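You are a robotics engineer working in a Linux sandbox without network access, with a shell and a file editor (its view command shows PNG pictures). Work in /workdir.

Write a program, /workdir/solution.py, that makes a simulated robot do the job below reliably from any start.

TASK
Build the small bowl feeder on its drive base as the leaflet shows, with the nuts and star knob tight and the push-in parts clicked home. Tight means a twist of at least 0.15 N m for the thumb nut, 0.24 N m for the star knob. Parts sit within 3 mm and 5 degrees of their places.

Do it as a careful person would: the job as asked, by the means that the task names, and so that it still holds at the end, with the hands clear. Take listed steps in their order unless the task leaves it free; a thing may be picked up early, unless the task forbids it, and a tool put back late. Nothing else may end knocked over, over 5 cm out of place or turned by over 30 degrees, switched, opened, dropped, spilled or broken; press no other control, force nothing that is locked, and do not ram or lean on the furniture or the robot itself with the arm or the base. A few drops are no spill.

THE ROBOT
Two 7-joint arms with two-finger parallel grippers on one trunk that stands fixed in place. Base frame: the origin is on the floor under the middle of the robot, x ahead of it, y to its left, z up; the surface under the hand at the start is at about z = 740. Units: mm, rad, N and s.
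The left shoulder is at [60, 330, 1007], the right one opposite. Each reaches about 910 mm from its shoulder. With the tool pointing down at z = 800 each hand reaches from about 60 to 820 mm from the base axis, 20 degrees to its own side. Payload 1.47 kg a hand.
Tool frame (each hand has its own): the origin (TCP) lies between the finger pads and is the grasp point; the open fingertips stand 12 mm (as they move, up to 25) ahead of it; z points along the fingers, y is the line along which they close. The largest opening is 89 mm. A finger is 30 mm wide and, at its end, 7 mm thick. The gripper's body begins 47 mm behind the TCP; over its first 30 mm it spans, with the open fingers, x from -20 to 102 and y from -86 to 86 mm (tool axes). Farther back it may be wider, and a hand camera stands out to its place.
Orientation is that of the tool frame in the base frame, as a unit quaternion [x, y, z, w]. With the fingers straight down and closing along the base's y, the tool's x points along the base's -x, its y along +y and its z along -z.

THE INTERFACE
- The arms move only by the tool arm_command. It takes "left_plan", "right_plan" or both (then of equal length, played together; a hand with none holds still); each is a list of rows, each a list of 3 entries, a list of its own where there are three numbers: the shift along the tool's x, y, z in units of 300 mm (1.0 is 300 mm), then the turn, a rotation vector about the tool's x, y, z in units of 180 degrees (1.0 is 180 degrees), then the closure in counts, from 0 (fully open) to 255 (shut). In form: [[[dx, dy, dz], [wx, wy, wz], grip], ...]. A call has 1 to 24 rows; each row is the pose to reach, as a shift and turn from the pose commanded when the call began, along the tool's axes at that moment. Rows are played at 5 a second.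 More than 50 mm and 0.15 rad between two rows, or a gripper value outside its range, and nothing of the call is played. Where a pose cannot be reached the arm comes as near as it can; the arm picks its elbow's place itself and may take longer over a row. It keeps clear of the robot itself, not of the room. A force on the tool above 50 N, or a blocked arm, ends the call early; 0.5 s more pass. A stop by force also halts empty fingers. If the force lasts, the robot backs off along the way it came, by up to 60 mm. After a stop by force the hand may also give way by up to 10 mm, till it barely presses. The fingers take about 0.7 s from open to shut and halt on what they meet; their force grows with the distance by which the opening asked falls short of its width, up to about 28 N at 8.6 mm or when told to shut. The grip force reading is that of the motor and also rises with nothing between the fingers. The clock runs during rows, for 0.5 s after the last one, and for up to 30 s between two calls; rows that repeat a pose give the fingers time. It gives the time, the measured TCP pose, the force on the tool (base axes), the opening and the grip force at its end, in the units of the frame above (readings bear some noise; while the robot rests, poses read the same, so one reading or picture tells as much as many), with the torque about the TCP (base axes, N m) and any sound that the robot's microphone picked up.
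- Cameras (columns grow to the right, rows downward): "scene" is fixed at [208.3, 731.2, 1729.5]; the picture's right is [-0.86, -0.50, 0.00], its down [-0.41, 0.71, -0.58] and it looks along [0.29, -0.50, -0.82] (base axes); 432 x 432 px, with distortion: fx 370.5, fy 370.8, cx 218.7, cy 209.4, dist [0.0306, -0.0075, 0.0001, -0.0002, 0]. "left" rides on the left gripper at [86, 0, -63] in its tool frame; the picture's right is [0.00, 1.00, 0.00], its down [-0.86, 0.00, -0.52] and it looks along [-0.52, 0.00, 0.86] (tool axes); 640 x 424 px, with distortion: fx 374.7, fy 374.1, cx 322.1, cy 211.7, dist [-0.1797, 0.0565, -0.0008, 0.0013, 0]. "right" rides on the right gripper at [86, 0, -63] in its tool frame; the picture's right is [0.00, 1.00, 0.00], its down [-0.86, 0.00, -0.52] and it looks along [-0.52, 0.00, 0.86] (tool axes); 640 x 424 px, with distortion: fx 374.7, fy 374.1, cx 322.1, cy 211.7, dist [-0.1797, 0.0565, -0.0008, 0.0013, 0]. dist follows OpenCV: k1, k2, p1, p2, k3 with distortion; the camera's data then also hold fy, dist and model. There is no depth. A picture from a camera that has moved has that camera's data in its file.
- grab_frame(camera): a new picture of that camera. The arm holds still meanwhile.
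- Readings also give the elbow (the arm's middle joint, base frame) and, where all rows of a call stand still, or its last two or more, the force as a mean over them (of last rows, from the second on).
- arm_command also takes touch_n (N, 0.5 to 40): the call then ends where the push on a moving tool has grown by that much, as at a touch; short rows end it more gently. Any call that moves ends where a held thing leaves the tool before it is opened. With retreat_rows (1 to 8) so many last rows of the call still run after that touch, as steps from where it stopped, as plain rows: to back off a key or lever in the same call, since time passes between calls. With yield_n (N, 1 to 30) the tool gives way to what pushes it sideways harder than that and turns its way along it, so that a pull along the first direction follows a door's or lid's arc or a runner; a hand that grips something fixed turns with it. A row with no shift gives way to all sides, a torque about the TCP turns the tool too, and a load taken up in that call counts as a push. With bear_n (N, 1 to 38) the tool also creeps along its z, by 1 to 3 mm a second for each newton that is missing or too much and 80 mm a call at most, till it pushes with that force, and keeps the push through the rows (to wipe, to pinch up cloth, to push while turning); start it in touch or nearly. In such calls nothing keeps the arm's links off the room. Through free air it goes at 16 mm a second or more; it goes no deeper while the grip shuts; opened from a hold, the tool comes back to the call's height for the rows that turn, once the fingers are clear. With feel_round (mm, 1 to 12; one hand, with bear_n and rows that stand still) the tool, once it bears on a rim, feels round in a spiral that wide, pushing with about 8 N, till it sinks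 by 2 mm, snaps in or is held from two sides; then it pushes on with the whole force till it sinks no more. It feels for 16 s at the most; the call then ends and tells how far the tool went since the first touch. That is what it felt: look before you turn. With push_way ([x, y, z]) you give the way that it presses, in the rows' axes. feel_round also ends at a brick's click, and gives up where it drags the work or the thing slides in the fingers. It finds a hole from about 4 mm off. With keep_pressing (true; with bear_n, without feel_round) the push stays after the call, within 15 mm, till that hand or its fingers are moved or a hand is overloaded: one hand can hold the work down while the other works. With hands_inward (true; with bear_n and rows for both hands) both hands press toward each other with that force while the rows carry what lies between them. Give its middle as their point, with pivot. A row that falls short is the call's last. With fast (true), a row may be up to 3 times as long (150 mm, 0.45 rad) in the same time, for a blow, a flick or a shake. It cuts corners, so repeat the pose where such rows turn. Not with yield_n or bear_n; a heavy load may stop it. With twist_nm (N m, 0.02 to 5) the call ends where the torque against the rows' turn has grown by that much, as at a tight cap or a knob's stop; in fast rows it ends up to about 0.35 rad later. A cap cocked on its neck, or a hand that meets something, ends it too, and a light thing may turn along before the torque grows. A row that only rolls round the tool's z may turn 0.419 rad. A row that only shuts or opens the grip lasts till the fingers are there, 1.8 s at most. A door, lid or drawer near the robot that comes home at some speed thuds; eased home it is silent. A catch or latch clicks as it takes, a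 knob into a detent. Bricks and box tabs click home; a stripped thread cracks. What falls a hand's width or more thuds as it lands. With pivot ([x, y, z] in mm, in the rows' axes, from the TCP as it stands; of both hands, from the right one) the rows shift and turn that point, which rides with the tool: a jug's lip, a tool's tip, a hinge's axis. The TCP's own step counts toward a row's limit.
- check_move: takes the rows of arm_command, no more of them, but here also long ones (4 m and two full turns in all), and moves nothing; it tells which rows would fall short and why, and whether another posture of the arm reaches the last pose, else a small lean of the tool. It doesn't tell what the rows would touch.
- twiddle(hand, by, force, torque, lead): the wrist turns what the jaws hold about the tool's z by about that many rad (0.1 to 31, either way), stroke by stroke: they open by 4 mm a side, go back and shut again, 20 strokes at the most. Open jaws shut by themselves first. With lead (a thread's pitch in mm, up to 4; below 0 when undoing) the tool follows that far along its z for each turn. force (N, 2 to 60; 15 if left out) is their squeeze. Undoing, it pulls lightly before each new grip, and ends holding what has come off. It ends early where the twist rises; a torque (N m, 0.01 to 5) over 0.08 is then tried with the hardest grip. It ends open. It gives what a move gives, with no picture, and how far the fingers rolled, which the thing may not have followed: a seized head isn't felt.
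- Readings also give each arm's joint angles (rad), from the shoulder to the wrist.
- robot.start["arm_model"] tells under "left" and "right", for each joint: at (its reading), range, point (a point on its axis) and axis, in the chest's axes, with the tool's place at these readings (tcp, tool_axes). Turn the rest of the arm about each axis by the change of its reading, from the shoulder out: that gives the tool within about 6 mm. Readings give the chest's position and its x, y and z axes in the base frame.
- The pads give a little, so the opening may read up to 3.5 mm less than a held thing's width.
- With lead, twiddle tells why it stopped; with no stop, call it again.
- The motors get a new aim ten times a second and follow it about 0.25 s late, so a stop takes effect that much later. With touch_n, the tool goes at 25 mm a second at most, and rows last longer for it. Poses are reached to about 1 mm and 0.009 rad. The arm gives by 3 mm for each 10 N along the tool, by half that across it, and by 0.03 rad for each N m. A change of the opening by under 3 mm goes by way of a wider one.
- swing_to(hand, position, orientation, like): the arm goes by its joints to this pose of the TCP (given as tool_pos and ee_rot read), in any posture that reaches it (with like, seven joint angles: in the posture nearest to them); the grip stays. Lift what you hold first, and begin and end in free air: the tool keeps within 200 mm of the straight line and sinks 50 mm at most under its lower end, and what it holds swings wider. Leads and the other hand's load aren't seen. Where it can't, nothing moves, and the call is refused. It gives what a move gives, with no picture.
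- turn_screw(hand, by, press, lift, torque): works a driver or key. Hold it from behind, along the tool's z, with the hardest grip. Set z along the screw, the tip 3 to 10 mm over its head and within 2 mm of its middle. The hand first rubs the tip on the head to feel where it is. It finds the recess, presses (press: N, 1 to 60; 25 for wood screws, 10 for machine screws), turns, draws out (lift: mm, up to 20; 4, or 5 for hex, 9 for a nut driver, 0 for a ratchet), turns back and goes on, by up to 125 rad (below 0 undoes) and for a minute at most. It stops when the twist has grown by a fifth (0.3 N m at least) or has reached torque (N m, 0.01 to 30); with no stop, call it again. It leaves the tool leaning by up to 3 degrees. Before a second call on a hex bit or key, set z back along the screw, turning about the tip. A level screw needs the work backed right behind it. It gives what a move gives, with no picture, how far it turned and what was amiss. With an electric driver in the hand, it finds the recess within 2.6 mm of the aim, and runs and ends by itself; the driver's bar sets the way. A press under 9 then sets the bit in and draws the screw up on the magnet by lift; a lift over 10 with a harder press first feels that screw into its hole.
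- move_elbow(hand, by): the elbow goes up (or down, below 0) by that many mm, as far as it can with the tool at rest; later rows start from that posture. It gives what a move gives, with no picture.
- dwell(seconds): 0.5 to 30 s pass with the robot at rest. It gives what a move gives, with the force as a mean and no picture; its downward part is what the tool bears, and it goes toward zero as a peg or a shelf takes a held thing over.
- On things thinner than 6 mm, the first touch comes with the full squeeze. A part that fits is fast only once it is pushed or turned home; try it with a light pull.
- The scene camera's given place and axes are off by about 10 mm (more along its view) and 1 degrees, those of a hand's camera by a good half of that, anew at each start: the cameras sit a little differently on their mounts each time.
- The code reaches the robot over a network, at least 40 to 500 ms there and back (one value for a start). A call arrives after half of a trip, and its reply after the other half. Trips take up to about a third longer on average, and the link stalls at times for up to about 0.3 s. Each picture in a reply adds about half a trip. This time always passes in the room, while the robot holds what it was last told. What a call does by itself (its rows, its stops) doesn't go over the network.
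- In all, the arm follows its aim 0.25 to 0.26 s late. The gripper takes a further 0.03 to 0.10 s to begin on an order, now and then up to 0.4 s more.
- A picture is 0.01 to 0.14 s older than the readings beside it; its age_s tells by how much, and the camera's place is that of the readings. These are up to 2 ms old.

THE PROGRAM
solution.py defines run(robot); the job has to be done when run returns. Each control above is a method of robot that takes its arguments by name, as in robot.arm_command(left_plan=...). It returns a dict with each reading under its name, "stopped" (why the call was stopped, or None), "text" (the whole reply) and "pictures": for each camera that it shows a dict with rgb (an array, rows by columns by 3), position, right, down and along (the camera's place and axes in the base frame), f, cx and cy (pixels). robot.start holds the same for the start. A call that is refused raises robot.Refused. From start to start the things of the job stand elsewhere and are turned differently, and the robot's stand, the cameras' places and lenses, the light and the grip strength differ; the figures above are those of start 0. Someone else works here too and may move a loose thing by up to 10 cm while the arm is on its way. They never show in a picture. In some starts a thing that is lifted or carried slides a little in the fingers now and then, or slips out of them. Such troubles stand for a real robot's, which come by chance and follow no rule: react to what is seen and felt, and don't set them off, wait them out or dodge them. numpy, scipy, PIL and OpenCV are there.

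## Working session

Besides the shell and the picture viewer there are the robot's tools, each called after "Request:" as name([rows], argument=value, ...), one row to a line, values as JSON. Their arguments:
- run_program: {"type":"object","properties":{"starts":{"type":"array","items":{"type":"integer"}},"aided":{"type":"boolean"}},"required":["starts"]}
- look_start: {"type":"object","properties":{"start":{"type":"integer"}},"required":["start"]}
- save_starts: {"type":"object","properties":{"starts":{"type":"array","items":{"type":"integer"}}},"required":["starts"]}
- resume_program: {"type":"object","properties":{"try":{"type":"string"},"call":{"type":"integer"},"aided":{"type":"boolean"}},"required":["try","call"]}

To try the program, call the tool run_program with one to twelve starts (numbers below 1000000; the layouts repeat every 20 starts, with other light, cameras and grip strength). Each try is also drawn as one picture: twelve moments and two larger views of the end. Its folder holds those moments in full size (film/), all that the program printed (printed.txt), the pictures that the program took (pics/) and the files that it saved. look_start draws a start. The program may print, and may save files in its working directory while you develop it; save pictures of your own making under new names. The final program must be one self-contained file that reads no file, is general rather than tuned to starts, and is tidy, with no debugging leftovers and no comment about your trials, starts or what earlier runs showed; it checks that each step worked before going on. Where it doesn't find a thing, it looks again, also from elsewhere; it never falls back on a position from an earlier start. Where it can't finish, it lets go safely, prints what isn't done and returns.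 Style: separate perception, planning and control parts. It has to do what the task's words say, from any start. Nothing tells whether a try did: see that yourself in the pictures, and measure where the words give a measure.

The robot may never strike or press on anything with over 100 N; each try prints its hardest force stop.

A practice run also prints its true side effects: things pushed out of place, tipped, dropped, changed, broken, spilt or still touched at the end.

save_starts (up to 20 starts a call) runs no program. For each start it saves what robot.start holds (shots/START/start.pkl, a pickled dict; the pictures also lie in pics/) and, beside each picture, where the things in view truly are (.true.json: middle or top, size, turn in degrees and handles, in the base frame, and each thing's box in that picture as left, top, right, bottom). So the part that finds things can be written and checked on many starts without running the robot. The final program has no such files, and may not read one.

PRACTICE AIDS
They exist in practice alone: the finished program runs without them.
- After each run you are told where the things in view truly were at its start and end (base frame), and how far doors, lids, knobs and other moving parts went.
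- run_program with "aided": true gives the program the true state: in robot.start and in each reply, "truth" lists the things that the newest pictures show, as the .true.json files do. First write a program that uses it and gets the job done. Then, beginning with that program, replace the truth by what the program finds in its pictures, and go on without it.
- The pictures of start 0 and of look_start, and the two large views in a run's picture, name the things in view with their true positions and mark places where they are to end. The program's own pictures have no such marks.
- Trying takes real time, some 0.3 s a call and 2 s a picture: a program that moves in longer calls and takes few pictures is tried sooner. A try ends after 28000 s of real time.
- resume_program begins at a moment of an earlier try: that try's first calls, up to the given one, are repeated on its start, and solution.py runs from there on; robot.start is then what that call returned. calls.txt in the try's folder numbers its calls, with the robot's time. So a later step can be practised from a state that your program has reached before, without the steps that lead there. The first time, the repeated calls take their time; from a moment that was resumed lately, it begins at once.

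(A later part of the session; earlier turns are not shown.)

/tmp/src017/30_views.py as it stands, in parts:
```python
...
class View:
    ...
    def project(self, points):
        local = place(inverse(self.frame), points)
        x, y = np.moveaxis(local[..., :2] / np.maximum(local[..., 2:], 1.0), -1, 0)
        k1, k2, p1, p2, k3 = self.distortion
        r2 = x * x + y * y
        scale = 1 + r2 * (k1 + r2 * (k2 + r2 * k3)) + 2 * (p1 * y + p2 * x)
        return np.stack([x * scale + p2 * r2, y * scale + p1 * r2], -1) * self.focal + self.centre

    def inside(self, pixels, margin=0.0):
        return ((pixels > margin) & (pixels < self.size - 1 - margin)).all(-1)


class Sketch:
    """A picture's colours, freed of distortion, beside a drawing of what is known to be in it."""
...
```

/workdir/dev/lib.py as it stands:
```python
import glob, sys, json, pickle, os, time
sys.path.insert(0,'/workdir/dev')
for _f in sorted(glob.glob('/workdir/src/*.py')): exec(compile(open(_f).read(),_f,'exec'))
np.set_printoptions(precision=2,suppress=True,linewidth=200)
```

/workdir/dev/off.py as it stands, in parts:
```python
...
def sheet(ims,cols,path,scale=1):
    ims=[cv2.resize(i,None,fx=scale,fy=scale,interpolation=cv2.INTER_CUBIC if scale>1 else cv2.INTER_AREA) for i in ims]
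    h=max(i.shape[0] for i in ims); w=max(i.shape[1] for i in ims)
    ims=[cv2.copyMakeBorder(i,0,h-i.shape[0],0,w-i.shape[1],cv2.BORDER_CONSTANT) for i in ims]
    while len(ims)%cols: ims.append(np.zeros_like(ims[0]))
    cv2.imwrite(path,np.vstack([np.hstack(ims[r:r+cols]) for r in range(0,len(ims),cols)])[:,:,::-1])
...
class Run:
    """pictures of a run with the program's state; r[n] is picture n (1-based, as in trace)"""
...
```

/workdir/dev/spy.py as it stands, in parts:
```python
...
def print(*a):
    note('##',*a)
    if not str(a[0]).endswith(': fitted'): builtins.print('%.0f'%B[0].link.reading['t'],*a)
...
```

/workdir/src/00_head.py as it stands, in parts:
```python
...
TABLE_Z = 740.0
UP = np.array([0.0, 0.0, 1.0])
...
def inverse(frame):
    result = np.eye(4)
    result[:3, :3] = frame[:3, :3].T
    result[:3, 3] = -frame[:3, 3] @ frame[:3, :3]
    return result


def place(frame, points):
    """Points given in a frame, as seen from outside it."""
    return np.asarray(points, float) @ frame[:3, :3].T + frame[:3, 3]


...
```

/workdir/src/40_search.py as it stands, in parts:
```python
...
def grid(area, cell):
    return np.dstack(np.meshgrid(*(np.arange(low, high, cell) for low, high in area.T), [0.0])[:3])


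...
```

```bash
cd /workdir; cat src/00_head.py src/50_kinematics.py src/25_gripper.py; cat dev/spy.py; ls runs/020_start20; ls runs/020_start20/pics | head -30
```

```text
"""Builds the small bowl feeder on its drive base.

The file has five parts: the shapes of the kit, perception (finding those shapes in
the hand cameras' pictures), planning (reach and clearance), control (moving, gripping,
fitting, screwing) and the job itself. Lengths are in mm, angles in rad, forces in N,
and poses are 4 x 4 matrices in the robot's base frame.
"""
import itertools
import re
from collections import Counter
from contextlib import suppress
from dataclasses import dataclass, field, replace
from functools import cache, cached_property, partial

import cv2
import numpy as np
from scipy.spatial.transform import Rotation

PI = np.pi
TABLE_Z = 740.0
UP = np.array([0.0, 0.0, 1.0])


def pose(position=(0, 0, 0), turn=(0, 0, 0)):
    """A pose from a position and a rotation vector."""
    result = np.eye(4)
    result[:3, :3] = cv2.Rodrigues(np.asarray(turn, float))[0]
    result[:3, 3] = position
    return result


def poses_of(turns, positions):
    """A stack of poses from rotation matrices and positions."""
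    result = np.tile(np.eye(4), (len(positions), 1, 1))
    result[:, :3, :3], result[:, :3, 3] = turns, positions
    return result


def upright(x=0.0, y=0.0, z=0.0, yaw=0.0):
    c, s = np.cos(yaw), np.sin(yaw)
    return np.array([[c, -s, 0, x], [s, c, 0, y], [0, 0, 1, z], [0, 0, 0, 1.0]])


def inverse(frame):
    result = np.eye(4)
    result[:3, :3] = frame[:3, :3].T
    result[:3, 3] = -frame[:3, 3] @ frame[:3, :3]
    return result


def place(frame, points):
    """Points given in a frame, as seen from outside it."""
    return np.asarray(points, float) @ frame[:3, :3].T + frame[:3, 3]


def shifted(frame, by):
    result = frame.copy()
    result[:3, 3] += by
    return result


def rotation_vector(frame):
    return Rotation.from_matrix(frame[:3, :3]).as_rotvec()


def halfway(a, b):
    between = inverse(a) @ b
    return a @ pose(between[:3, 3] / 2, rotation_vector(between) / 2)


def yaw_of(frame):
    return np.arctan2(frame[1, 0], frame[0, 0])


def wrap(angle, period=2 * PI):
    return (angle + period / 2) % period - period / 2


def unit(vectors):
    return vectors / np.maximum(np.linalg.norm(vectors, axis=-1, keepdims=True), 1e-9)


def distance(a, b):
    return float(np.linalg.norm(a[:3, 3] - b[:3, 3]))


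# ======================================================================================
# Planning
# ======================================================================================

def pointing_down(position, yaw, lean=0.0):
    """The tool pointing down. At yaw 0 its camera looks ahead; lean tips the fingers that way."""
    return upright(*position, yaw) @ pose(turn=(0, PI - lean, 0))


def tool_yaw(tools):
    return np.arctan2(-tools[..., 0, 1], tools[..., 1, 1])


def backed_off(tools, by):
    """Poses of the tool drawn back along its fingers."""
    return tools @ pose((0, 0, -by))


class Arm:
    """The kinematics of one arm, in the posture with the elbow up. Most methods take a stack of poses."""
    REST = np.array([0.0, 0.0, 0.0, 1.8, 0.0, 1.34, 0.0])
    MOVING = [0, 1, 3, 4, 5, 6]
    STRAIGHTEST = 0.62      # the elbow's angle, a little short of full stretch
    CROSSING = 225.0        # how far it may work on the side of the other arm, which waits there

    def __init__(self, model, chest):
        self.at = np.array(model["at"])
        self.limits = np.array(model["range"])
        self.points = place(chest, model["point"])
        self.axes = np.array(model["axis"]) @ chest[:3, :3].T
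        self.tool = np.eye(4)
        self.tool[:3] = np.c_[np.transpose(model["tool_axes"]), model["tcp"]]
        self.tool = chest @ self.tool
        self.shoulder = self.points[1]
        self.sense, self.side = np.sign(self.axes[0, 2]), np.sign(self.shoulder[1])
        self.crosses = np.cross(np.eye(3), self.axes[:, None])
        self.wrist = place(inverse(self.tool), self.points[5])
        self.span = np.linalg.norm(self.forward(self.STRAIGHTEST * np.eye(7)[3:4])[1][0, 5] - self.shoulder)
        self.waiting = pointing_down([330, 430 * self.side, 1100], 0.75 * PI * self.side)

    def forward(self, joints):
        """The tool's poses, and a point on each joint's axis with that axis."""
        turns, shifts, points, axes = np.tile(np.eye(3), (len(joints), 1, 1)), np.zeros((len(joints), 3)), [], []
        for point, axis, cross, angles in zip(self.points, self.axes, self.crosses, (joints - self.at).T[..., None, None]):
            points.append(turns @ point + shifts)
            axes.append(turns @ axis)
            turns = turns @ (np.eye(3) + np.sin(angles) * cross + (1 - np.cos(angles)) * (cross @ cross))
            shifts = points[-1] - turns @ point
        return poses_of(turns, shifts) @ self.tool, np.stack(points, 1), np.stack(axes, 1)

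    def polar(self, tools):
        """Bearing and distance from the shoulder, and the wrist's roll (0 with the camera outward)."""
        dx, dy = (tools[..., :2, 3] - self.shoulder[:2]).T
        bearing = np.arctan2(dy, dx)
        return bearing, np.hypot(dx, dy), wrap(tool_yaw(tools) - bearing - PI)

    def within_span(self, tools):
        """Whether poses leave the wrist near enough to the shoulder; a quick test that rules out most."""
        x, y, z = np.einsum("ni,nij->jn", self.shoulder - tools[:, :3, 3], tools[:, :3, :3])
        return np.hypot(np.hypot(x, y) - np.hypot(*self.wrist[:2]), z - self.wrist[2]) < self.span + 2

    def solve(self, tools):
        """The joint angles for poses of the tool, and which of those poses the arm can take."""
        bearing, _, roll = self.polar(tools)
        joints = np.tile(self.REST, (len(tools), 1))
        joints[:, 0], joints[:, 6] = self.sense * bearing, -self.sense * roll
        for _ in range(22):
            now, points, axes = self.forward(joints)
            turn = Rotation.from_matrix(tools[:, :3, :3] @ now[:, :3, :3].mT).as_rotvec()
            error = np.c_[(tools[:, :3, 3] - now[:, :3, 3]) / 300, turn]
            if np.abs(error).max() < 1e-3:
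                break
            slope = np.dstack([np.cross(axes, now[:, None, :3, 3] - points) / 300, axes])[:, self.MOVING]
            step = np.linalg.solve(slope @ slope.mT + 1e-3 * np.eye(6), slope @ error[..., None])[..., 0]
            joints[:, self.MOVING] += step * 0.5 / np.abs(step).max(1, keepdims=True).clip(0.5)
            joints[:, 3] = joints[:, 3].clip(self.STRAIGHTEST)
        margin = np.minimum(joints - self.limits[:, 0], self.limits[:, 1] - joints)
        ends = np.stack([tools[:, :3, 3], points[:, 5], points[:, 6]], 1)
        clear = ((ends[..., 1] * self.side > -self.CROSSING) & (ends[..., 0] > 130)
                 & (np.linalg.norm(ends[..., :2] - self.shoulder[:2], axis=2) > 150)).all(1)
        return joints, (np.abs(error).max(1) < 2e-3) & (margin.min(1) > 0.05) & (margin[:, 6] > 0.25) & (joints[:, 5] > 0.3) & clear

    @staticmethod
    def strain(joints):
        """How awkward postures are: near full stretch, or with the wrist near the end of its travel."""
        return 5 * (0.85 - joints[:, 3]).clip(0) + 3 * (np.abs(joints[:, 6]) - 2.2).clip(0) + 0.3 * np.abs(joints[:, 4])
FULL_OPENING = 88.8
FINGER_HALF_WIDTH = 15.5
SPARE_OPENING = 10.0        # how much wider than a part the fingers open round it


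def fingertip(opening):
    """How far the fingertips stand ahead of the TCP; they swing on links."""
    return np.sqrt(55.0 ** 2 - (opening / 2 - 9.0) ** 2) - 30.3


def gripper_boxes(opening):
    """The hand as boxes in the tool's frame: x from, to, y from, to, z from, to; mirrored in y."""
    y, z, x = opening / 2, fingertip(opening), FINGER_HALF_WIDTH
    return np.array([
        [-x, x, y, y + 7, z - 11, z], [-x, x, y, y + 13.5, z - 42, z - 11], [-x, x, y - 2, y + 18, z - 55, z - 42],
        [-13, 13, y - 2, y + 30, z - 90, z - 50], [-13, 13, y - 2, y + 51, z - 100, z - 59],
        [-25, 25, -55, 55, -90, -47], [-33, 33, -56, 56, -120, -90], [-42, 42, -56, 56, -290, -120],
        [-56, -28, -25, 25, -122, -85], [70, 114, -20, 20, -105, -58], [30, 90, -8, 8, -135, -90]])


def finger_shape(opening):
    """The two fingers, in the tool's frame."""
    return Shape("fingers", [block(x1 - x0, y1 - y0, z0, z1, "dark", (x0 + x1) / 2, side * (y0 + y1) / 2)
                             for x0, x1, y0, y1, z0, z1 in gripper_boxes(opening)[:3] + [-1, 1, 0, 3, 0, 1]
                             for side in (-1, 1)], "dark", plain=False)
# ---- dev only: logging ----
import pickle, json, time, traceback, builtins
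np.set_printoptions(precision=2,suppress=True,linewidth=200)
LOG=open('trace.txt','w'); B=[None]; NP=[0]; META=[]; NC=[0]
def note(*a): builtins.print('%4d %5.0f'%(NC[0],B[0].link.reading['t'] if B[0] else 0),*a,file=LOG,flush=True)
def print(*a):
    note('##',*a)
    if not str(a[0]).endswith(': fitted'): builtins.print('%.0f'%B[0].link.reading['t'],*a)
def wrapm(cls,name,after=None,before=None):
    f=getattr(cls,name) if cls else globals()[name]
    def g(*a,**k):
        if before: before(*a,**k)
        r=f(*a,**k)
        if after: after(r,*a,**k)
        return r
    setattr(cls,name,g) if cls else globals().__setitem__(name,g)
def st(): 
    b=B[0].bench; return dict(table=b.table,things=[(t.shape.name,t.pose.copy(),t.fitted,t.lost) for t in b.things],offs={h.side:h.camera.offset for h in b.hands})
def pz(T): return '%s tilt %.0f yaw %.0f'%((T[:3,3]-[0,0,740]).round(1),np.degrees(np.arccos(T[2,2].clip(-1,1))),np.degrees(yaw_of(T)))
def _call(r,s,c,**a):
    NC[0]+=1
    if r.get('heard') or (r.get('stopped') and 'as much as' not in r['stopped']) or c=='twiddle': note('   call',c,r.get('heard'),(r.get('stopped') or '')[:90],r.get('fingers rolled',''))
    if 'short' in r['text']: note('   TEXT',[l for l in r['text'].split('\n') if 'short' in l])
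wrapm(Link,'call',_call)
def _look(v,h):
    NC[0]+=1; NP[0]+=1; META.append(dict(hand=h.side,tool=h.tool,opening=h.opening,load=h.load and (h.load.shape.name,h.load.pose),call=NC[0],truth=TRUTH[0],**st())); pickle.dump(META,open('meta.pkl','wb'))
wrapm(Hand,'look',_look)
wrapm(Builder,'__init__',lambda r,s,robot:B.__setitem__(0,s))
wrapm(Bench,'survey',lambda r,s:note('survey',s.table.ravel(),' '.join('%s %.2f%s'%(t.shape.name.split()[-1],t.score,' LOST'*bool(t.lost)) for t in s.things),pz(s.base.pose)))
wrapm(Bench,'confirm',lambda r,s,p,h:note('  confirm',p.shape.name,'pic',NP[0],(p.middle-place(inverse(r),p.middle)).round(1),'%.2f'%LAST[0].score))
wrapm(Bench,'relocate',lambda r,s,p:(note('  relocated',p.shape.name,pz(p.pose),'pic',NP[0],'LOST'*bool(p.lost)),builtins.print('   found',pz(p.pose),'LOST'*bool(p.lost))),lambda s,p:note('  relocate',p.shape.name,'pic',NP[0]+1,pz(p.pose)))
LAST=[None]; wrapm(None,'refine',lambda r,*a,**k:LAST.__setitem__(0,r))
wrapm(Search,'identify',lambda r,s,shape,spot,standing:standing or note('    identify',shape.name,pz(r.pose),'%.2f'%r.score))
wrapm(None,'refine_held',lambda r,l,v,sk,sag:note('  held pic',NP[0],(r.middle-l.middle).round(1),np.degrees(rotation_vector(r.pose@inverse(l.pose))).round(1),'%.2f'%r.score,int(r.seen)))
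wrapm(None,'refine_seated',lambda r,t,v,o:note('    seated',t.shape.name,'pic',NP[0],(r.middle-t.middle).round(1),'%.2f'%r.score,int(r.seen)))
wrapm(None,'refine_placed',lambda r,t,v,o,seat,sp:note('    placed pic',NP[0],len(v),(r.pose-seat)[:3,3].round(1),'(%.1f) %.2f'%(t.pose[2,3]-seat[2,3],r.score)))
wrapm(None,'refine_askew',lambda r,t,v,o:note('    askew',(r.middle-t.middle).round(1),'%.1f deg %.2f'%(np.degrees(r.deviation(t.pose)[1]),r.score)))
def _check(r,s,views,spot):
    out=[]
    for t in s.things:
        if t.shape in PINCHES and np.hypot(*(t.middle-spot)[:2])<220:
            q=_refine(t,best_views(views,t,3),s.known(t),np.array([1,1,1,0,0,.02]),doubts=(2,1)); out.append('%s %.2f/%d%s'%(t.shape.name.split()[-1],q.score,q.seen,'!'*bool(t.lost)))
    note('  check',' '.join(out))
_refine=refine; wrapm(Bench,'check_parts',_check)
SET=[]; wrapm(Hand,'settle',lambda r,h,g:SET.append((distance(h.tool,g),np.linalg.norm(rotation_vector(inverse(h.tool)@g)),NC[0]-SET0[0])),lambda *a:SET0.__setitem__(0,NC[0])); SET0=[0]
def lean(T): return round(np.degrees(np.arccos(-T[2,2].clip(-1,1)))*np.sign(-T[2,0] or 1))
wrapm(Builder,'pick_up',lambda r,s,p,pl:note('  gripped',s.hands[pl.arm].opening),lambda s,p,pl:note('pick',p.shape.name,pz(p.pose),s.hands[pl.arm].side,'cost %.1f grip %.1f lean %d -> %d'%(pl.cost,pl.grasp.cost,lean(pl.pick),lean(pl.goal)),'to',pz(pl.goal@inverse(pl.grasp.pose))))
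GOAL=[None]
def _feel(r,h,goal,force,step):
    if GOAL[0] is not None: note('    feel',force,(h.tool-GOAL[0])[:3,3].round(1),'F',h.read('ft_force'),'w',h.opening,'latched'*h.link.latched)
wrapm(Hand,'feel',_feel)
wrapm(Hand,'insert',lambda *a:GOAL.__setitem__(0,None),lambda h,seat,step:GOAL.__setitem__(0,seat@inverse(h.load.pose)))
wrapm(Builder,'try_seat',lambda *a:GOAL.__setitem__(0,None))
wrapm(Hand,'press',lambda *a:GOAL.__setitem__(0,None),lambda h,goal:GOAL.__setitem__(0,goal))
wrapm(Builder,'inspect',lambda r,s,step,p,h:note('  inspect',(inverse(s.bench.base.pose@step.seat)@p.pose)[:3,3].round(1),'angle %.1f'%np.degrees(p.deviation(s.bench.base.pose@step.seat)[1]),'lost'*bool(p.lost),s.progress(step,p),'latched'*s.link.latched))
wrapm(Builder,'set_down',lambda r,s,step,p,*a:note('  set down',pz(p.pose),'%.2f'%LAST[0].score,'lost'*bool(p.lost)))
TRUTH=[None]
class Proxy:
    def __init__(s,r): s.r=r
    def __getattr__(s,n): return getattr(s.r,n)
    def grab_frame(s,**k):
        r=s.r.grab_frame(**k); TRUTH[0]=r.get('truth'); return r
_run=run
def run(robot):
    t0=time.time()
    try: _run(Proxy(robot))
    except Exception: note(traceback.format_exc()); builtins.print(traceback.format_exc()[-700:])
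    note('settle',np.percentile(SET,[25,50,75,95],axis=0).T.round(4).tolist() if SET else '')
    builtins.print('calls',NC[0],'pics',NP[0],'real %.0f cpu %.0f'%(time.time()-t0,time.process_time()))
calls.txt
film
film.png
meta.pkl
pics
printed.txt
solution.py
trace.txt
000_left.json
000_left.png
000_right.json
000_right.png
000_scene.json
000_scene.png
005_left.json
005_left.png
008_left.json
008_left.png
012_left.json
012_left.png
015_left.json
015_left.png
020_right.json
020_right.png
023_right.json
023_right.png
027_right.json
027_right.png
030_right.json
030_right.png
033_right.json
033_right.png
036_right.json
036_right.png
041_right.json
041_right.png
046_left.json
046_left.png
```

```bash
cd /workdir; export OMP_NUM_THREADS=1; cat > dev/b1.py <<'EOF'
from off import *
import sys
def baremap(views):
    cell, room = 4.0, np.array([[100.0, -800.0], [1060.0, 800.0]])
    points = grid(room, cell) + TABLE_Z * UP
    votes, shown = np.zeros((2, *points.shape[:2]))
    for sketch in (Sketch(view, room, []) for view in views):
        cells, visible = sketch.cells(place(sketch.into, points))
        votes, shown = votes + visible * sketch.fits[0].take(cells) / 255, shown + visible
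    bare = cv2.morphologyEx(np.uint8(votes > 0.25 * shown + 0.1), cv2.MORPH_OPEN, None)
    return bare,votes,shown
ims=[]
for name in sorted(os.listdir('/workdir/runs')):
    if not name.startswith(('020','018')): continue
    r=Run(name)
    bare,votes,shown=baremap([r[k] for k in range(1,15)])
    t=r.meta[-1]['table']
    print(name,t.ravel(),np.ptp(t,axis=0),len(r))
    ims.append(np.dstack([bare*255,(255*votes/(shown+.01)).astype('u1'),(shown*20).clip(0,255).astype('u1')]))
sheet(ims,8,'/workdir/v/a.png',0.8)
EOF
cd dev; python b1.py
```

```text
018_start1 [ 312. -700. 1032.  608.] [ 720. 1308.] 93
018_start10 [ 260. -604.  980.  704.] [ 720. 1308.] 106
018_start11 [ 208. -604.  932.  708.] [ 724. 1312.] 118
018_start12 [ 208. -752.  932.  560.] [ 724. 1312.] 161
018_start13 [ 312. -648. 1032.  656.] [ 720. 1304.] 59
018_start14 [ 260. -752.  984.  560.] [ 724. 1312.] 126
018_start15 [ 264. -556.  984.  760.] [ 720. 1316.] 115
018_start3 [ 260. -556.  980.  752.] [ 720. 1308.] 117
018_start4 [ 260. -700.  984.  608.] [ 724. 1308.] 93
018_start6 [ 312. -604. 1032.  708.] [ 720. 1312.] 107
018_start7 [ 208. -648.  932.  656.] [ 724. 1304.] 99
018_start8 [ 312. -648. 1036.  656.] [ 724. 1304.] 98
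020_start16 [ 208. -700.  932.  608.] [ 724. 1308.] 93
020_start17 [ 360. -704. 1060.  608.] [ 700. 1312.] 77
020_start18 [ 308. -604. 1032.  712.] [ 724. 1316.] 105
020_start19 [ 260. -704.  984.  608.] [ 724. 1312.] 95
020_start20 [ 264. -304.  984.  756.] [ 720. 1060.] 320
020_start25 [ 208. -604.  932.  712.] [ 724. 1316.] 93
020_start29 [ 208. -752.  932.  560.] [ 724. 1312.] 98
020_start31 [ 208. -600.  932.  708.] [ 724. 1308.] 114
020_start32 [ 208. -756.  932.  560.] [ 724. 1316.] 97
020_start33 [ 312. -652. 1032.  660.] [ 720. 1312.] 98
020_start34 [ 260. -752.  984.  560.] [ 724. 1312.] 96
020_start35 [ 260. -556.  984.  756.] [ 724. 1312.] 96
```

View /workdir/v/a.png

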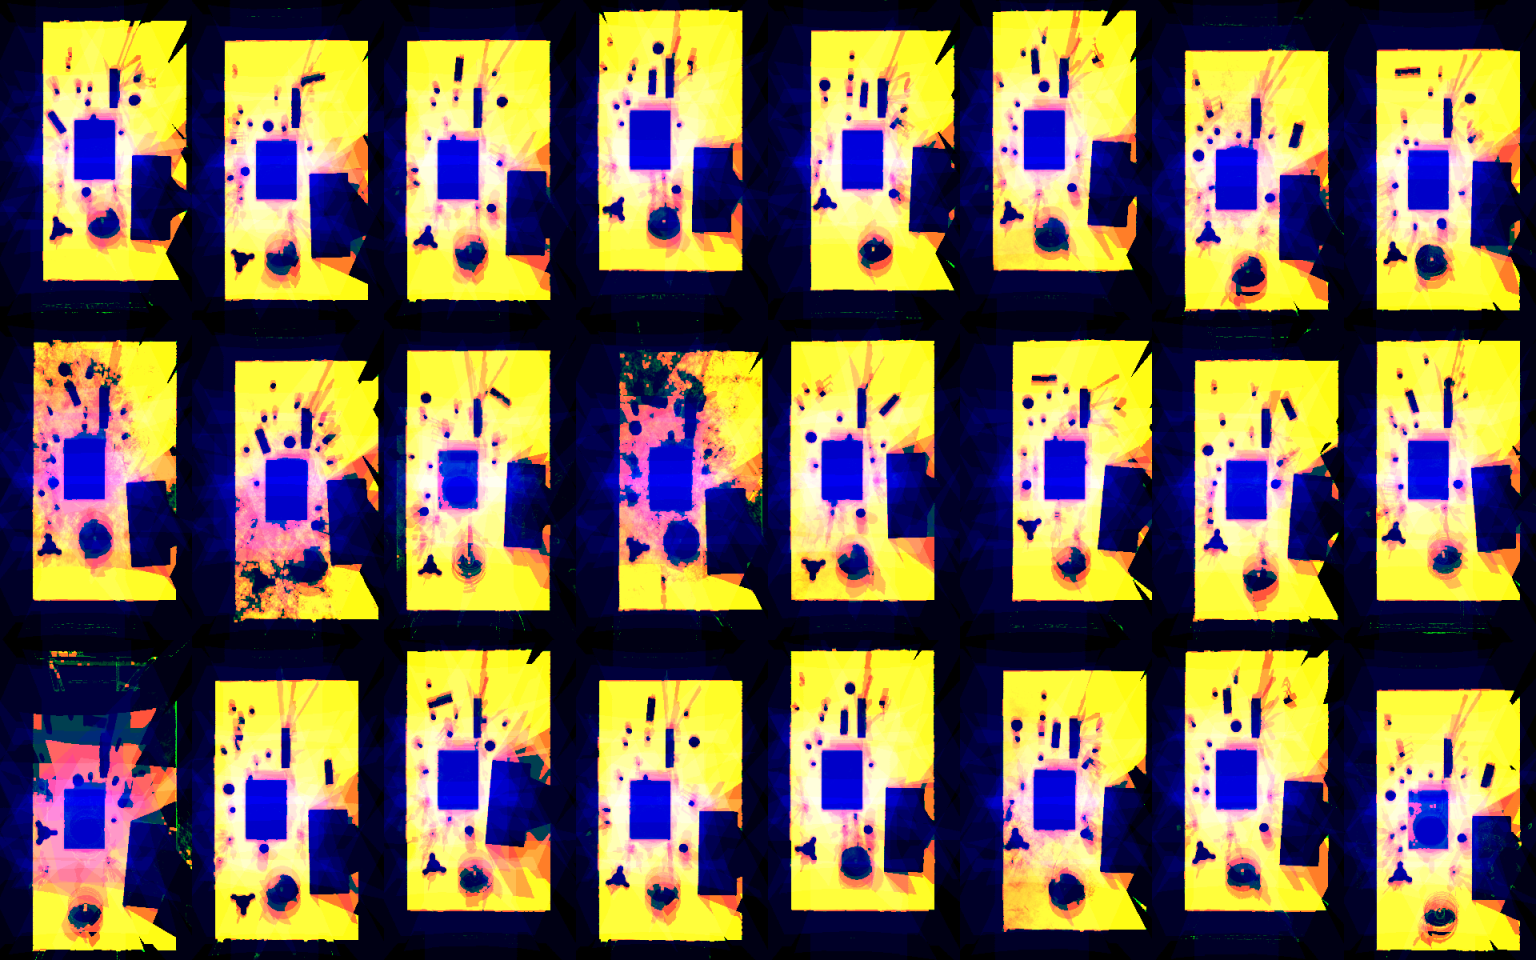

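```bash
cd /workdir; export OMP_NUM_THREADS=1; cat > dev/b2.py <<'EOF'
from off import *
ims=[]
for name in ['020_start20','018_start7','018_start4','018_start3']:
    r=Run(name)
    for k in (2,6,7): ims.append(r[k].rgb.astype('u1'))
sheet(ims,3,'/workdir/v/a.png',0.75)
for name in sorted(os.listdir('/workdir/runs')):
    if not name.startswith(('020','018','017')): continue
    r=Run(name); out=name.ljust(12)
    t=r.meta[-1]['table']
    for ks in ((1,2,3,4),(5,6,7,8)):
        px=[]
        for k in ks:
            v=r[k]
            pts=grid(t+[[20],[-20]],10.).reshape(-1,3)+TABLE_Z*UP
            uv=v.project(pts); ok=v.inside(uv,5)&(place(inverse(v.frame),pts)[:,2]>100)&(np.linalg.norm(place(inverse(v.frame),pts)[:,:2],axis=1)<1.1*place(inverse(v.frame),pts)[:,2])
            uv=uv[ok].astype(int); px.append(v.rgb[uv[:,1],uv[:,0]])
        px=np.vstack(px); ch=np.log(px+1); ch=ch-ch.mean(1,keepdims=True); m=np.median(ch,0)
        near=np.linalg.norm(ch-m,axis=1)<0.12
        c=np.median(px[near],0); hsv=cv2.cvtColor(np.float32(c/255)[None,None],cv2.COLOR_RGB2HSV)[0,0]
        out+=' | %s hsv %3.0f %.2f %.2f (%.2f)'%(c.round().astype(int),*hsv,near.mean())
    print(out)
EOF
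cd dev; python b2.py
```

```text
017_start0   | [104 135 131] hsv 172 0.23 0.53 (0.57) | [129 169 163] hsv 171 0.24 0.66 (0.75)
017_start2   | [122 154 149] hsv 170 0.21 0.61 (0.57) | [123 164 162] hsv 177 0.25 0.64 (0.74)
017_start5   | [122 174 177] hsv 183 0.31 0.69 (0.59) | [ 92 132 133] hsv 182 0.31 0.52 (0.76)
017_start9   | [109 151 145] hsv 171 0.28 0.59 (0.59) | [107 146 138] hsv 168 0.26 0.57 (0.59)
018_start1   | [122 160 150] hsv 165 0.23 0.63 (0.54) | [102 139 132] hsv 168 0.26 0.55 (0.67)
018_start10  | [108 144 142] hsv 177 0.25 0.57 (0.54) | [113 156 153] hsv 177 0.27 0.61 (0.74)
018_start11  | [108 146 143] hsv 175 0.26 0.57 (0.59) | [121 162 161] hsv 178 0.25 0.64 (0.73)
018_start12  | [122 160 153] hsv 168 0.24 0.63 (0.58) | [120 158 155] hsv 175 0.24 0.62 (0.69)
018_start13  | [118 160 155] hsv 174 0.26 0.63 (0.60) | [108 143 138] hsv 172 0.24 0.56 (0.70)
018_start14  | [112 140 134] hsv 166 0.20 0.55 (0.60) | [128 173 171] hsv 177 0.26 0.68 (0.67)
018_start15  | [106 140 131] hsv 163 0.24 0.55 (0.59) | [119 155 142] hsv 159 0.23 0.61 (0.75)
018_start3   | [62 85 84] hsv 179 0.27 0.33 (0.56) | [ 88 123 120] hsv 176 0.29 0.48 (0.74)
018_start4   | [126 165 156] hsv 166 0.24 0.65 (0.57) | [114 142 130] hsv 154 0.19 0.56 (0.69)
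018_start6   | [115 147 134] hsv 155 0.22 0.58 (0.57) | [105 140 131] hsv 165 0.25 0.55 (0.73)
018_start7   | [114 166 167] hsv 182 0.32 0.66 (0.62) | [108 148 147] hsv 179 0.27 0.58 (0.71)
018_start8   | [119 158 143] hsv 158 0.24 0.62 (0.54) | [116 150 134] hsv 152 0.22 0.59 (0.69)
020_start16  | [116 147 138] hsv 163 0.21 0.58 (0.61) | [109 148 145] hsv 175 0.27 0.58 (0.69)
020_start17  | [106 142 135] hsv 168 0.25 0.56 (0.56) | [ 93 131 130] hsv 178 0.29 0.51 (0.66)
020_start18  | [106 143 134] hsv 166 0.25 0.56 (0.57) | [102 147 143] hsv 174 0.31 0.58 (0.70)
020_start19  | [110 154 153] hsv 178 0.29 0.60 (0.60) | [103 143 143] hsv 180 0.28 0.56 (0.70)
020_start20  | [108 152 147] hsv 174 0.29 0.59 (0.57) | [110 143 120] hsv 139 0.23 0.56 (0.66)
020_start25  | [110 144 134] hsv 163 0.24 0.56 (0.57) | [111 144 137] hsv 167 0.23 0.57 (0.76)
020_start29  | [100 137 134] hsv 175 0.27 0.54 (0.57) | [108 149 148] hsv 179 0.28 0.59 (0.60)
020_start31  | [109 150 148] hsv 177 0.27 0.59 (0.60) | [102 142 140] hsv 178 0.28 0.56 (0.75)
020_start32  | [127 161 156] hsv 171 0.21 0.63 (0.58) | [121 159 159] hsv 180 0.24 0.63 (0.69)
020_start33  | [125 156 146] hsv 159 0.20 0.61 (0.60) | [121 155 150] hsv 171 0.22 0.61 (0.71)
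020_start34  | [118 160 157] hsv 176 0.26 0.63 (0.59) | [121 162 153] hsv 167 0.25 0.64 (0.68)
020_start35  | [ 87 127 130] hsv 185 0.33 0.51 (0.58) | [ 92 133 133] hsv 181 0.31 0.52 (0.76)
```

View /workdir/v/a.png

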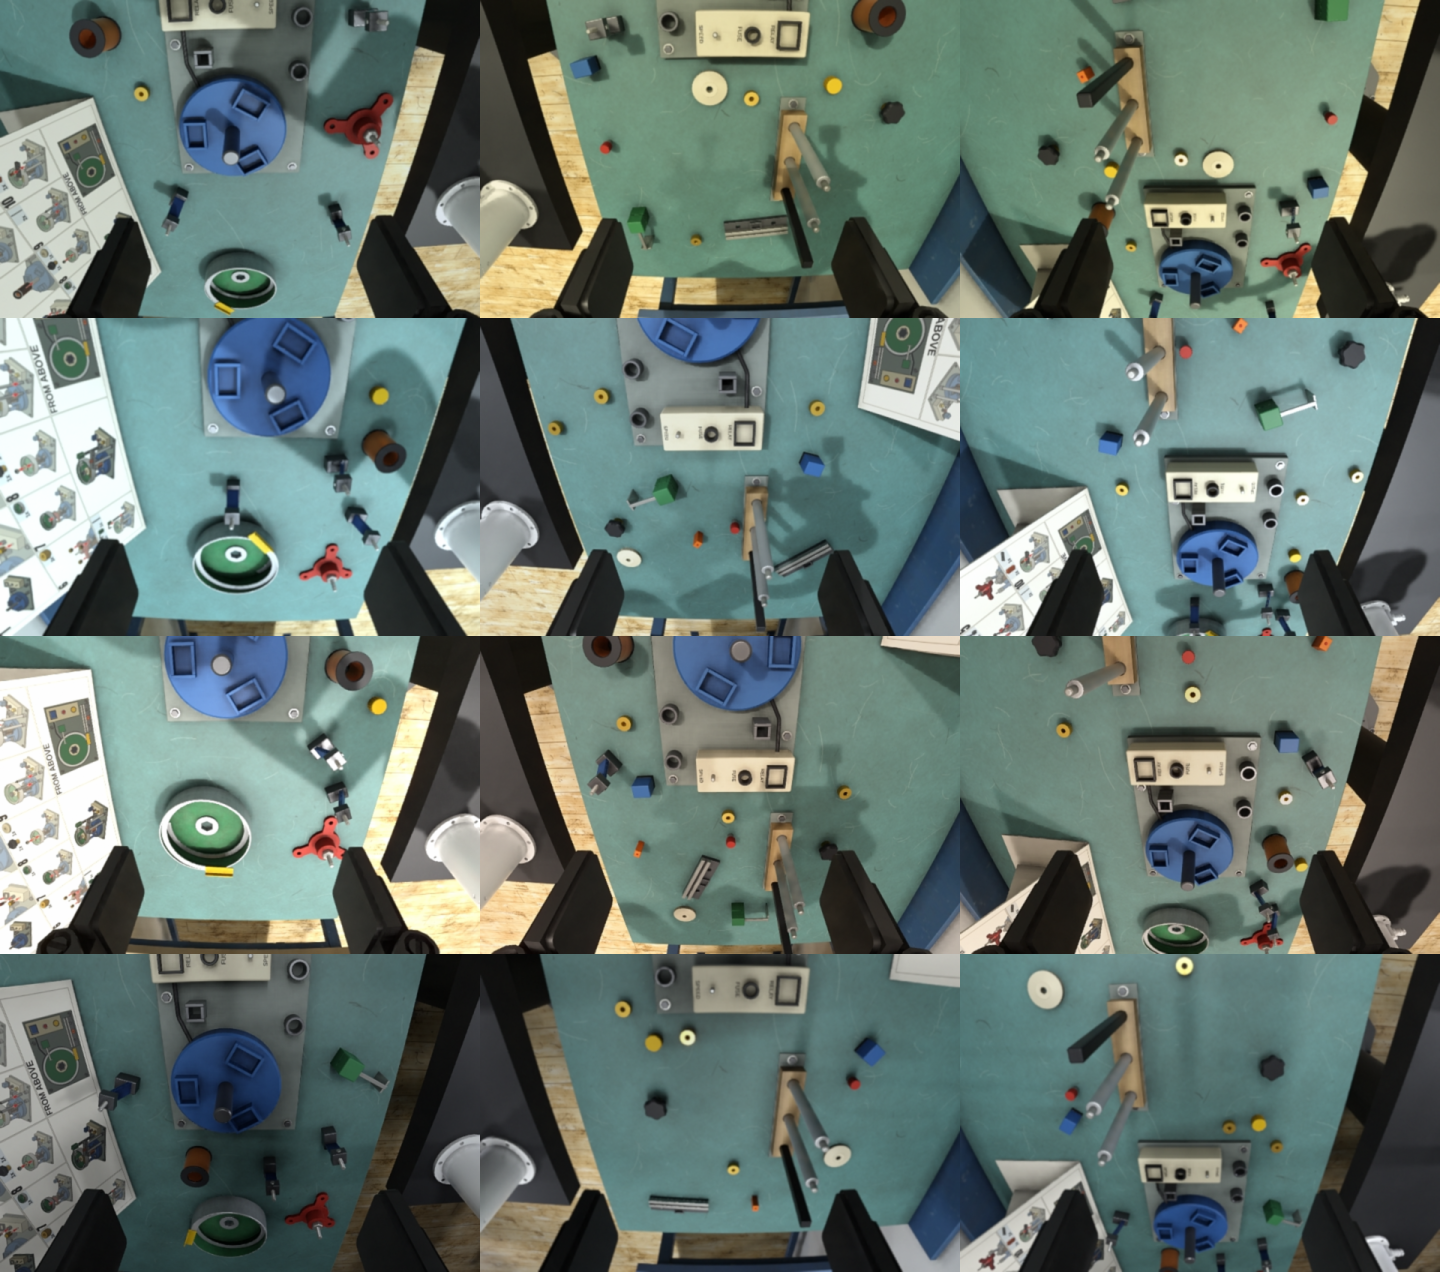

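```bash
cd /workdir; export OMP_NUM_THREADS=1; cat > dev/b3.py <<'EOF'
from off import *
REF=np.array([113,151,146.])
def tablecol(rgb):
    px=rgb[::4,::4].reshape(-1,3); px=px[(px.min(1)>20)&(px.max(1)<245)]
    ch=np.log(px/REF); ch-=ch.mean(1,keepdims=True)
    m=np.zeros(3)
    for rad in (0.16,0.12,0.08,0.06):
        near=np.linalg.norm(ch-m,axis=1)<rad
        if near.sum()<10: return None,0
        m=np.median(ch[near],0)
    return np.median(px[near],0),near.sum()/(rgb.size/3/16)
for name in ['020_start20','018_start7','018_start3','020_start35']:
    r=Run(name); print(name)
    for hand in ('left','right'):
        out=[]
        for k in range(1,min(len(r),100)+1):
            if r.meta[k-1]['hand']!=hand: continue
            c,sh=tablecol(r[k].rgb)
            if c is None: out.append('%d:-'%k); continue
            hsv=cv2.cvtColor(np.float32(c/255)[None,None],cv2.COLOR_RGB2HSV)[0,0]
            out.append('%d:%.0f/%.2f/%.2f(%.2f)'%(k,*hsv,sh))
        print(' ',hand,' '.join(out[:8]+out[8::4]))
EOF
cd dev; python b3.py
```

```text
020_start20
  left 1:174/0.25/0.63(0.39) 2:174/0.26/0.55(0.37) 3:174/0.31/0.60(0.37) 4:174/0.29/0.62(0.45) 12:174/0.31/0.50(0.40) 13:174/0.24/0.60(0.46) 14:174/0.31/0.53(0.47) 15:174/0.29/0.62(0.55) 16:174/0.25/0.65(0.47) 24:174/0.24/0.62(0.40) 28:174/0.26/0.67(0.55) 34:174/0.29/0.64(0.45) 42:175/0.26/0.60(0.33) 50:174/0.26/0.62(0.44) 54:174/0.23/0.66(0.38) 60:174/0.25/0.67(0.42) 64:174/0.29/0.60(0.45) 72:175/0.30/0.57(0.49) 80:173/0.31/0.51(0.39) 84:174/0.26/0.58(0.43) 96:173/0.31/0.51(0.43) 100:172/0.32/0.41(0.61)
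  right 5:142/0.25/0.54(0.39) 6:143/0.26/0.54(0.48) 7:131/0.20/0.58(0.45) 8:130/0.19/0.58(0.33) 9:133/0.21/0.63(0.42) 10:139/0.24/0.56(0.52) 11:141/0.25/0.58(0.55) 19:142/0.25/0.56(0.39) 20:139/0.23/0.56(0.45) 30:139/0.24/0.56(0.40) 38:131/0.19/0.66(0.34) 46:141/0.26/0.55(0.43) 66:143/0.26/0.63(0.48) 75:138/0.23/0.57(0.44) 88:140/0.25/0.57(0.49) 92:139/0.25/0.62(0.35)
018_start7
  left 1:183/0.28/0.69(0.40) 2:182/0.29/0.71(0.40) 3:182/0.32/0.64(0.43) 4:182/0.33/0.66(0.55) 12:181/0.33/0.61(0.45) 13:183/0.28/0.69(0.49) 14:181/0.33/0.62(0.50) 15:180/0.32/0.38(0.51) 16:182/0.30/0.63(0.34) 39:182/0.31/0.67(0.71) 43:182/0.31/0.65(0.33) 47:182/0.29/0.65(0.40) 55:182/0.32/0.61(0.55) 63:179/0.34/0.44(0.49) 95:182/0.34/0.61(0.36)
  right 5:179/0.28/0.56(0.50) 6:178/0.29/0.55(0.45) 7:179/0.23/0.65(0.45) 8:180/0.25/0.65(0.54) 9:179/0.24/0.59(0.45) 10:178/0.28/0.52(0.50) 11:178/0.29/0.56(0.56) 20:179/0.23/0.63(0.55) 21:179/0.25/0.55(0.58) 25:180/0.21/0.58(0.62) 29:179/0.24/0.59(0.58) 33:178/0.27/0.55(0.51) 37:179/0.25/0.57(0.37) 53:178/0.26/0.60(0.51) 61:178/0.28/0.53(0.37) 68:177/0.30/0.44(0.30) 72:178/0.27/0.56(0.31) 76:179/0.25/0.62(0.30) 80:178/0.27/0.57(0.36) 84:180/0.22/0.61(0.29) 88:179/0.30/0.57(0.37) 92:179/0.25/0.63(0.30) 99:179/0.29/0.53(0.48)
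018_start3
  left 1:179/0.30/0.30(0.34) 2:178/0.28/0.36(0.28) 3:178/0.25/0.41(0.38) 4:180/0.26/0.33(0.44) 12:178/0.27/0.40(0.43) 13:179/0.23/0.42(0.35) 14:178/0.30/0.34(0.38) 15:179/0.24/0.45(0.52) 38:178/0.27/0.34(0.51) 42:178/0.30/0.29(0.46) 46:177/0.30/0.35(0.32) 50:178/0.30/0.28(0.36) 54:180/0.28/0.33(0.36) 58:178/0.31/0.29(0.28) 62:179/0.31/0.28(0.30) 70:178/0.24/0.50(0.22) 89:179/0.32/0.31(0.21)
  right 5:177/0.26/0.52(0.39) 6:176/0.26/0.47(0.48) 7:176/0.28/0.48(0.53) 8:177/0.30/0.50(0.44) 9:176/0.28/0.41(0.37) 10:177/0.24/0.43(0.48) 11:176/0.27/0.40(0.52) 16:176/0.27/0.43(0.70) 17:176/0.28/0.45(0.46) 21:176/0.28/0.43(0.54) 25:176/0.26/0.45(0.78) 29:175/0.28/0.47(0.53) 33:176/0.24/0.43(0.48) 37:176/0.28/0.41(0.52) 68:176/0.25/0.44(0.42) 75:176/0.28/0.48(0.61) 79:176/0.28/0.47(0.60) 83:176/0.28/0.51(0.58) 91:177/0.26/0.53(0.61) 95:176/0.26/0.47(0.33) 99:177/0.25/0.50(0.35)
020_start35
  left 1:186/0.29/0.58(0.40) 2:185/0.31/0.54(0.36) 3:184/0.36/0.46(0.35) 4:185/0.33/0.53(0.44) 12:184/0.35/0.50(0.39) 13:186/0.29/0.53(0.47) 14:184/0.34/0.50(0.46) 20:185/0.31/0.48(0.57) 21:185/0.31/0.50(0.50) 30:184/0.33/0.28(0.30) 34:185/0.36/0.42(0.40) 38:185/0.31/0.53(0.33) 42:184/0.34/0.51(0.55) 46:187/0.27/0.56(0.32) 50:184/0.34/0.53(0.44) 58:184/0.34/0.48(0.21) 62:185/0.35/0.51(0.18) 96:184/0.35/0.53(0.44)
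  right 5:181/0.31/0.53(0.42) 6:180/0.32/0.50(0.50) 7:181/0.26/0.55(0.45) 8:181/0.26/0.58(0.37) 9:181/0.28/0.50(0.42) 10:180/0.31/0.52(0.46) 11:180/0.31/0.56(0.53) 15:180/0.26/0.61(0.62) 16:181/0.27/0.52(0.38) 25:181/0.29/0.44(0.37) 29:180/0.32/0.50(0.56) 56:180/0.31/0.48(0.36) 67:180/0.29/0.49(0.53) 71:180/0.32/0.47(0.34) 75:181/0.27/0.52(0.35) 79:181/0.28/0.56(0.63) 83:181/0.25/0.53(0.72) 87:180/0.33/0.50(0.38) 91:180/0.32/0.50(0.85)
```

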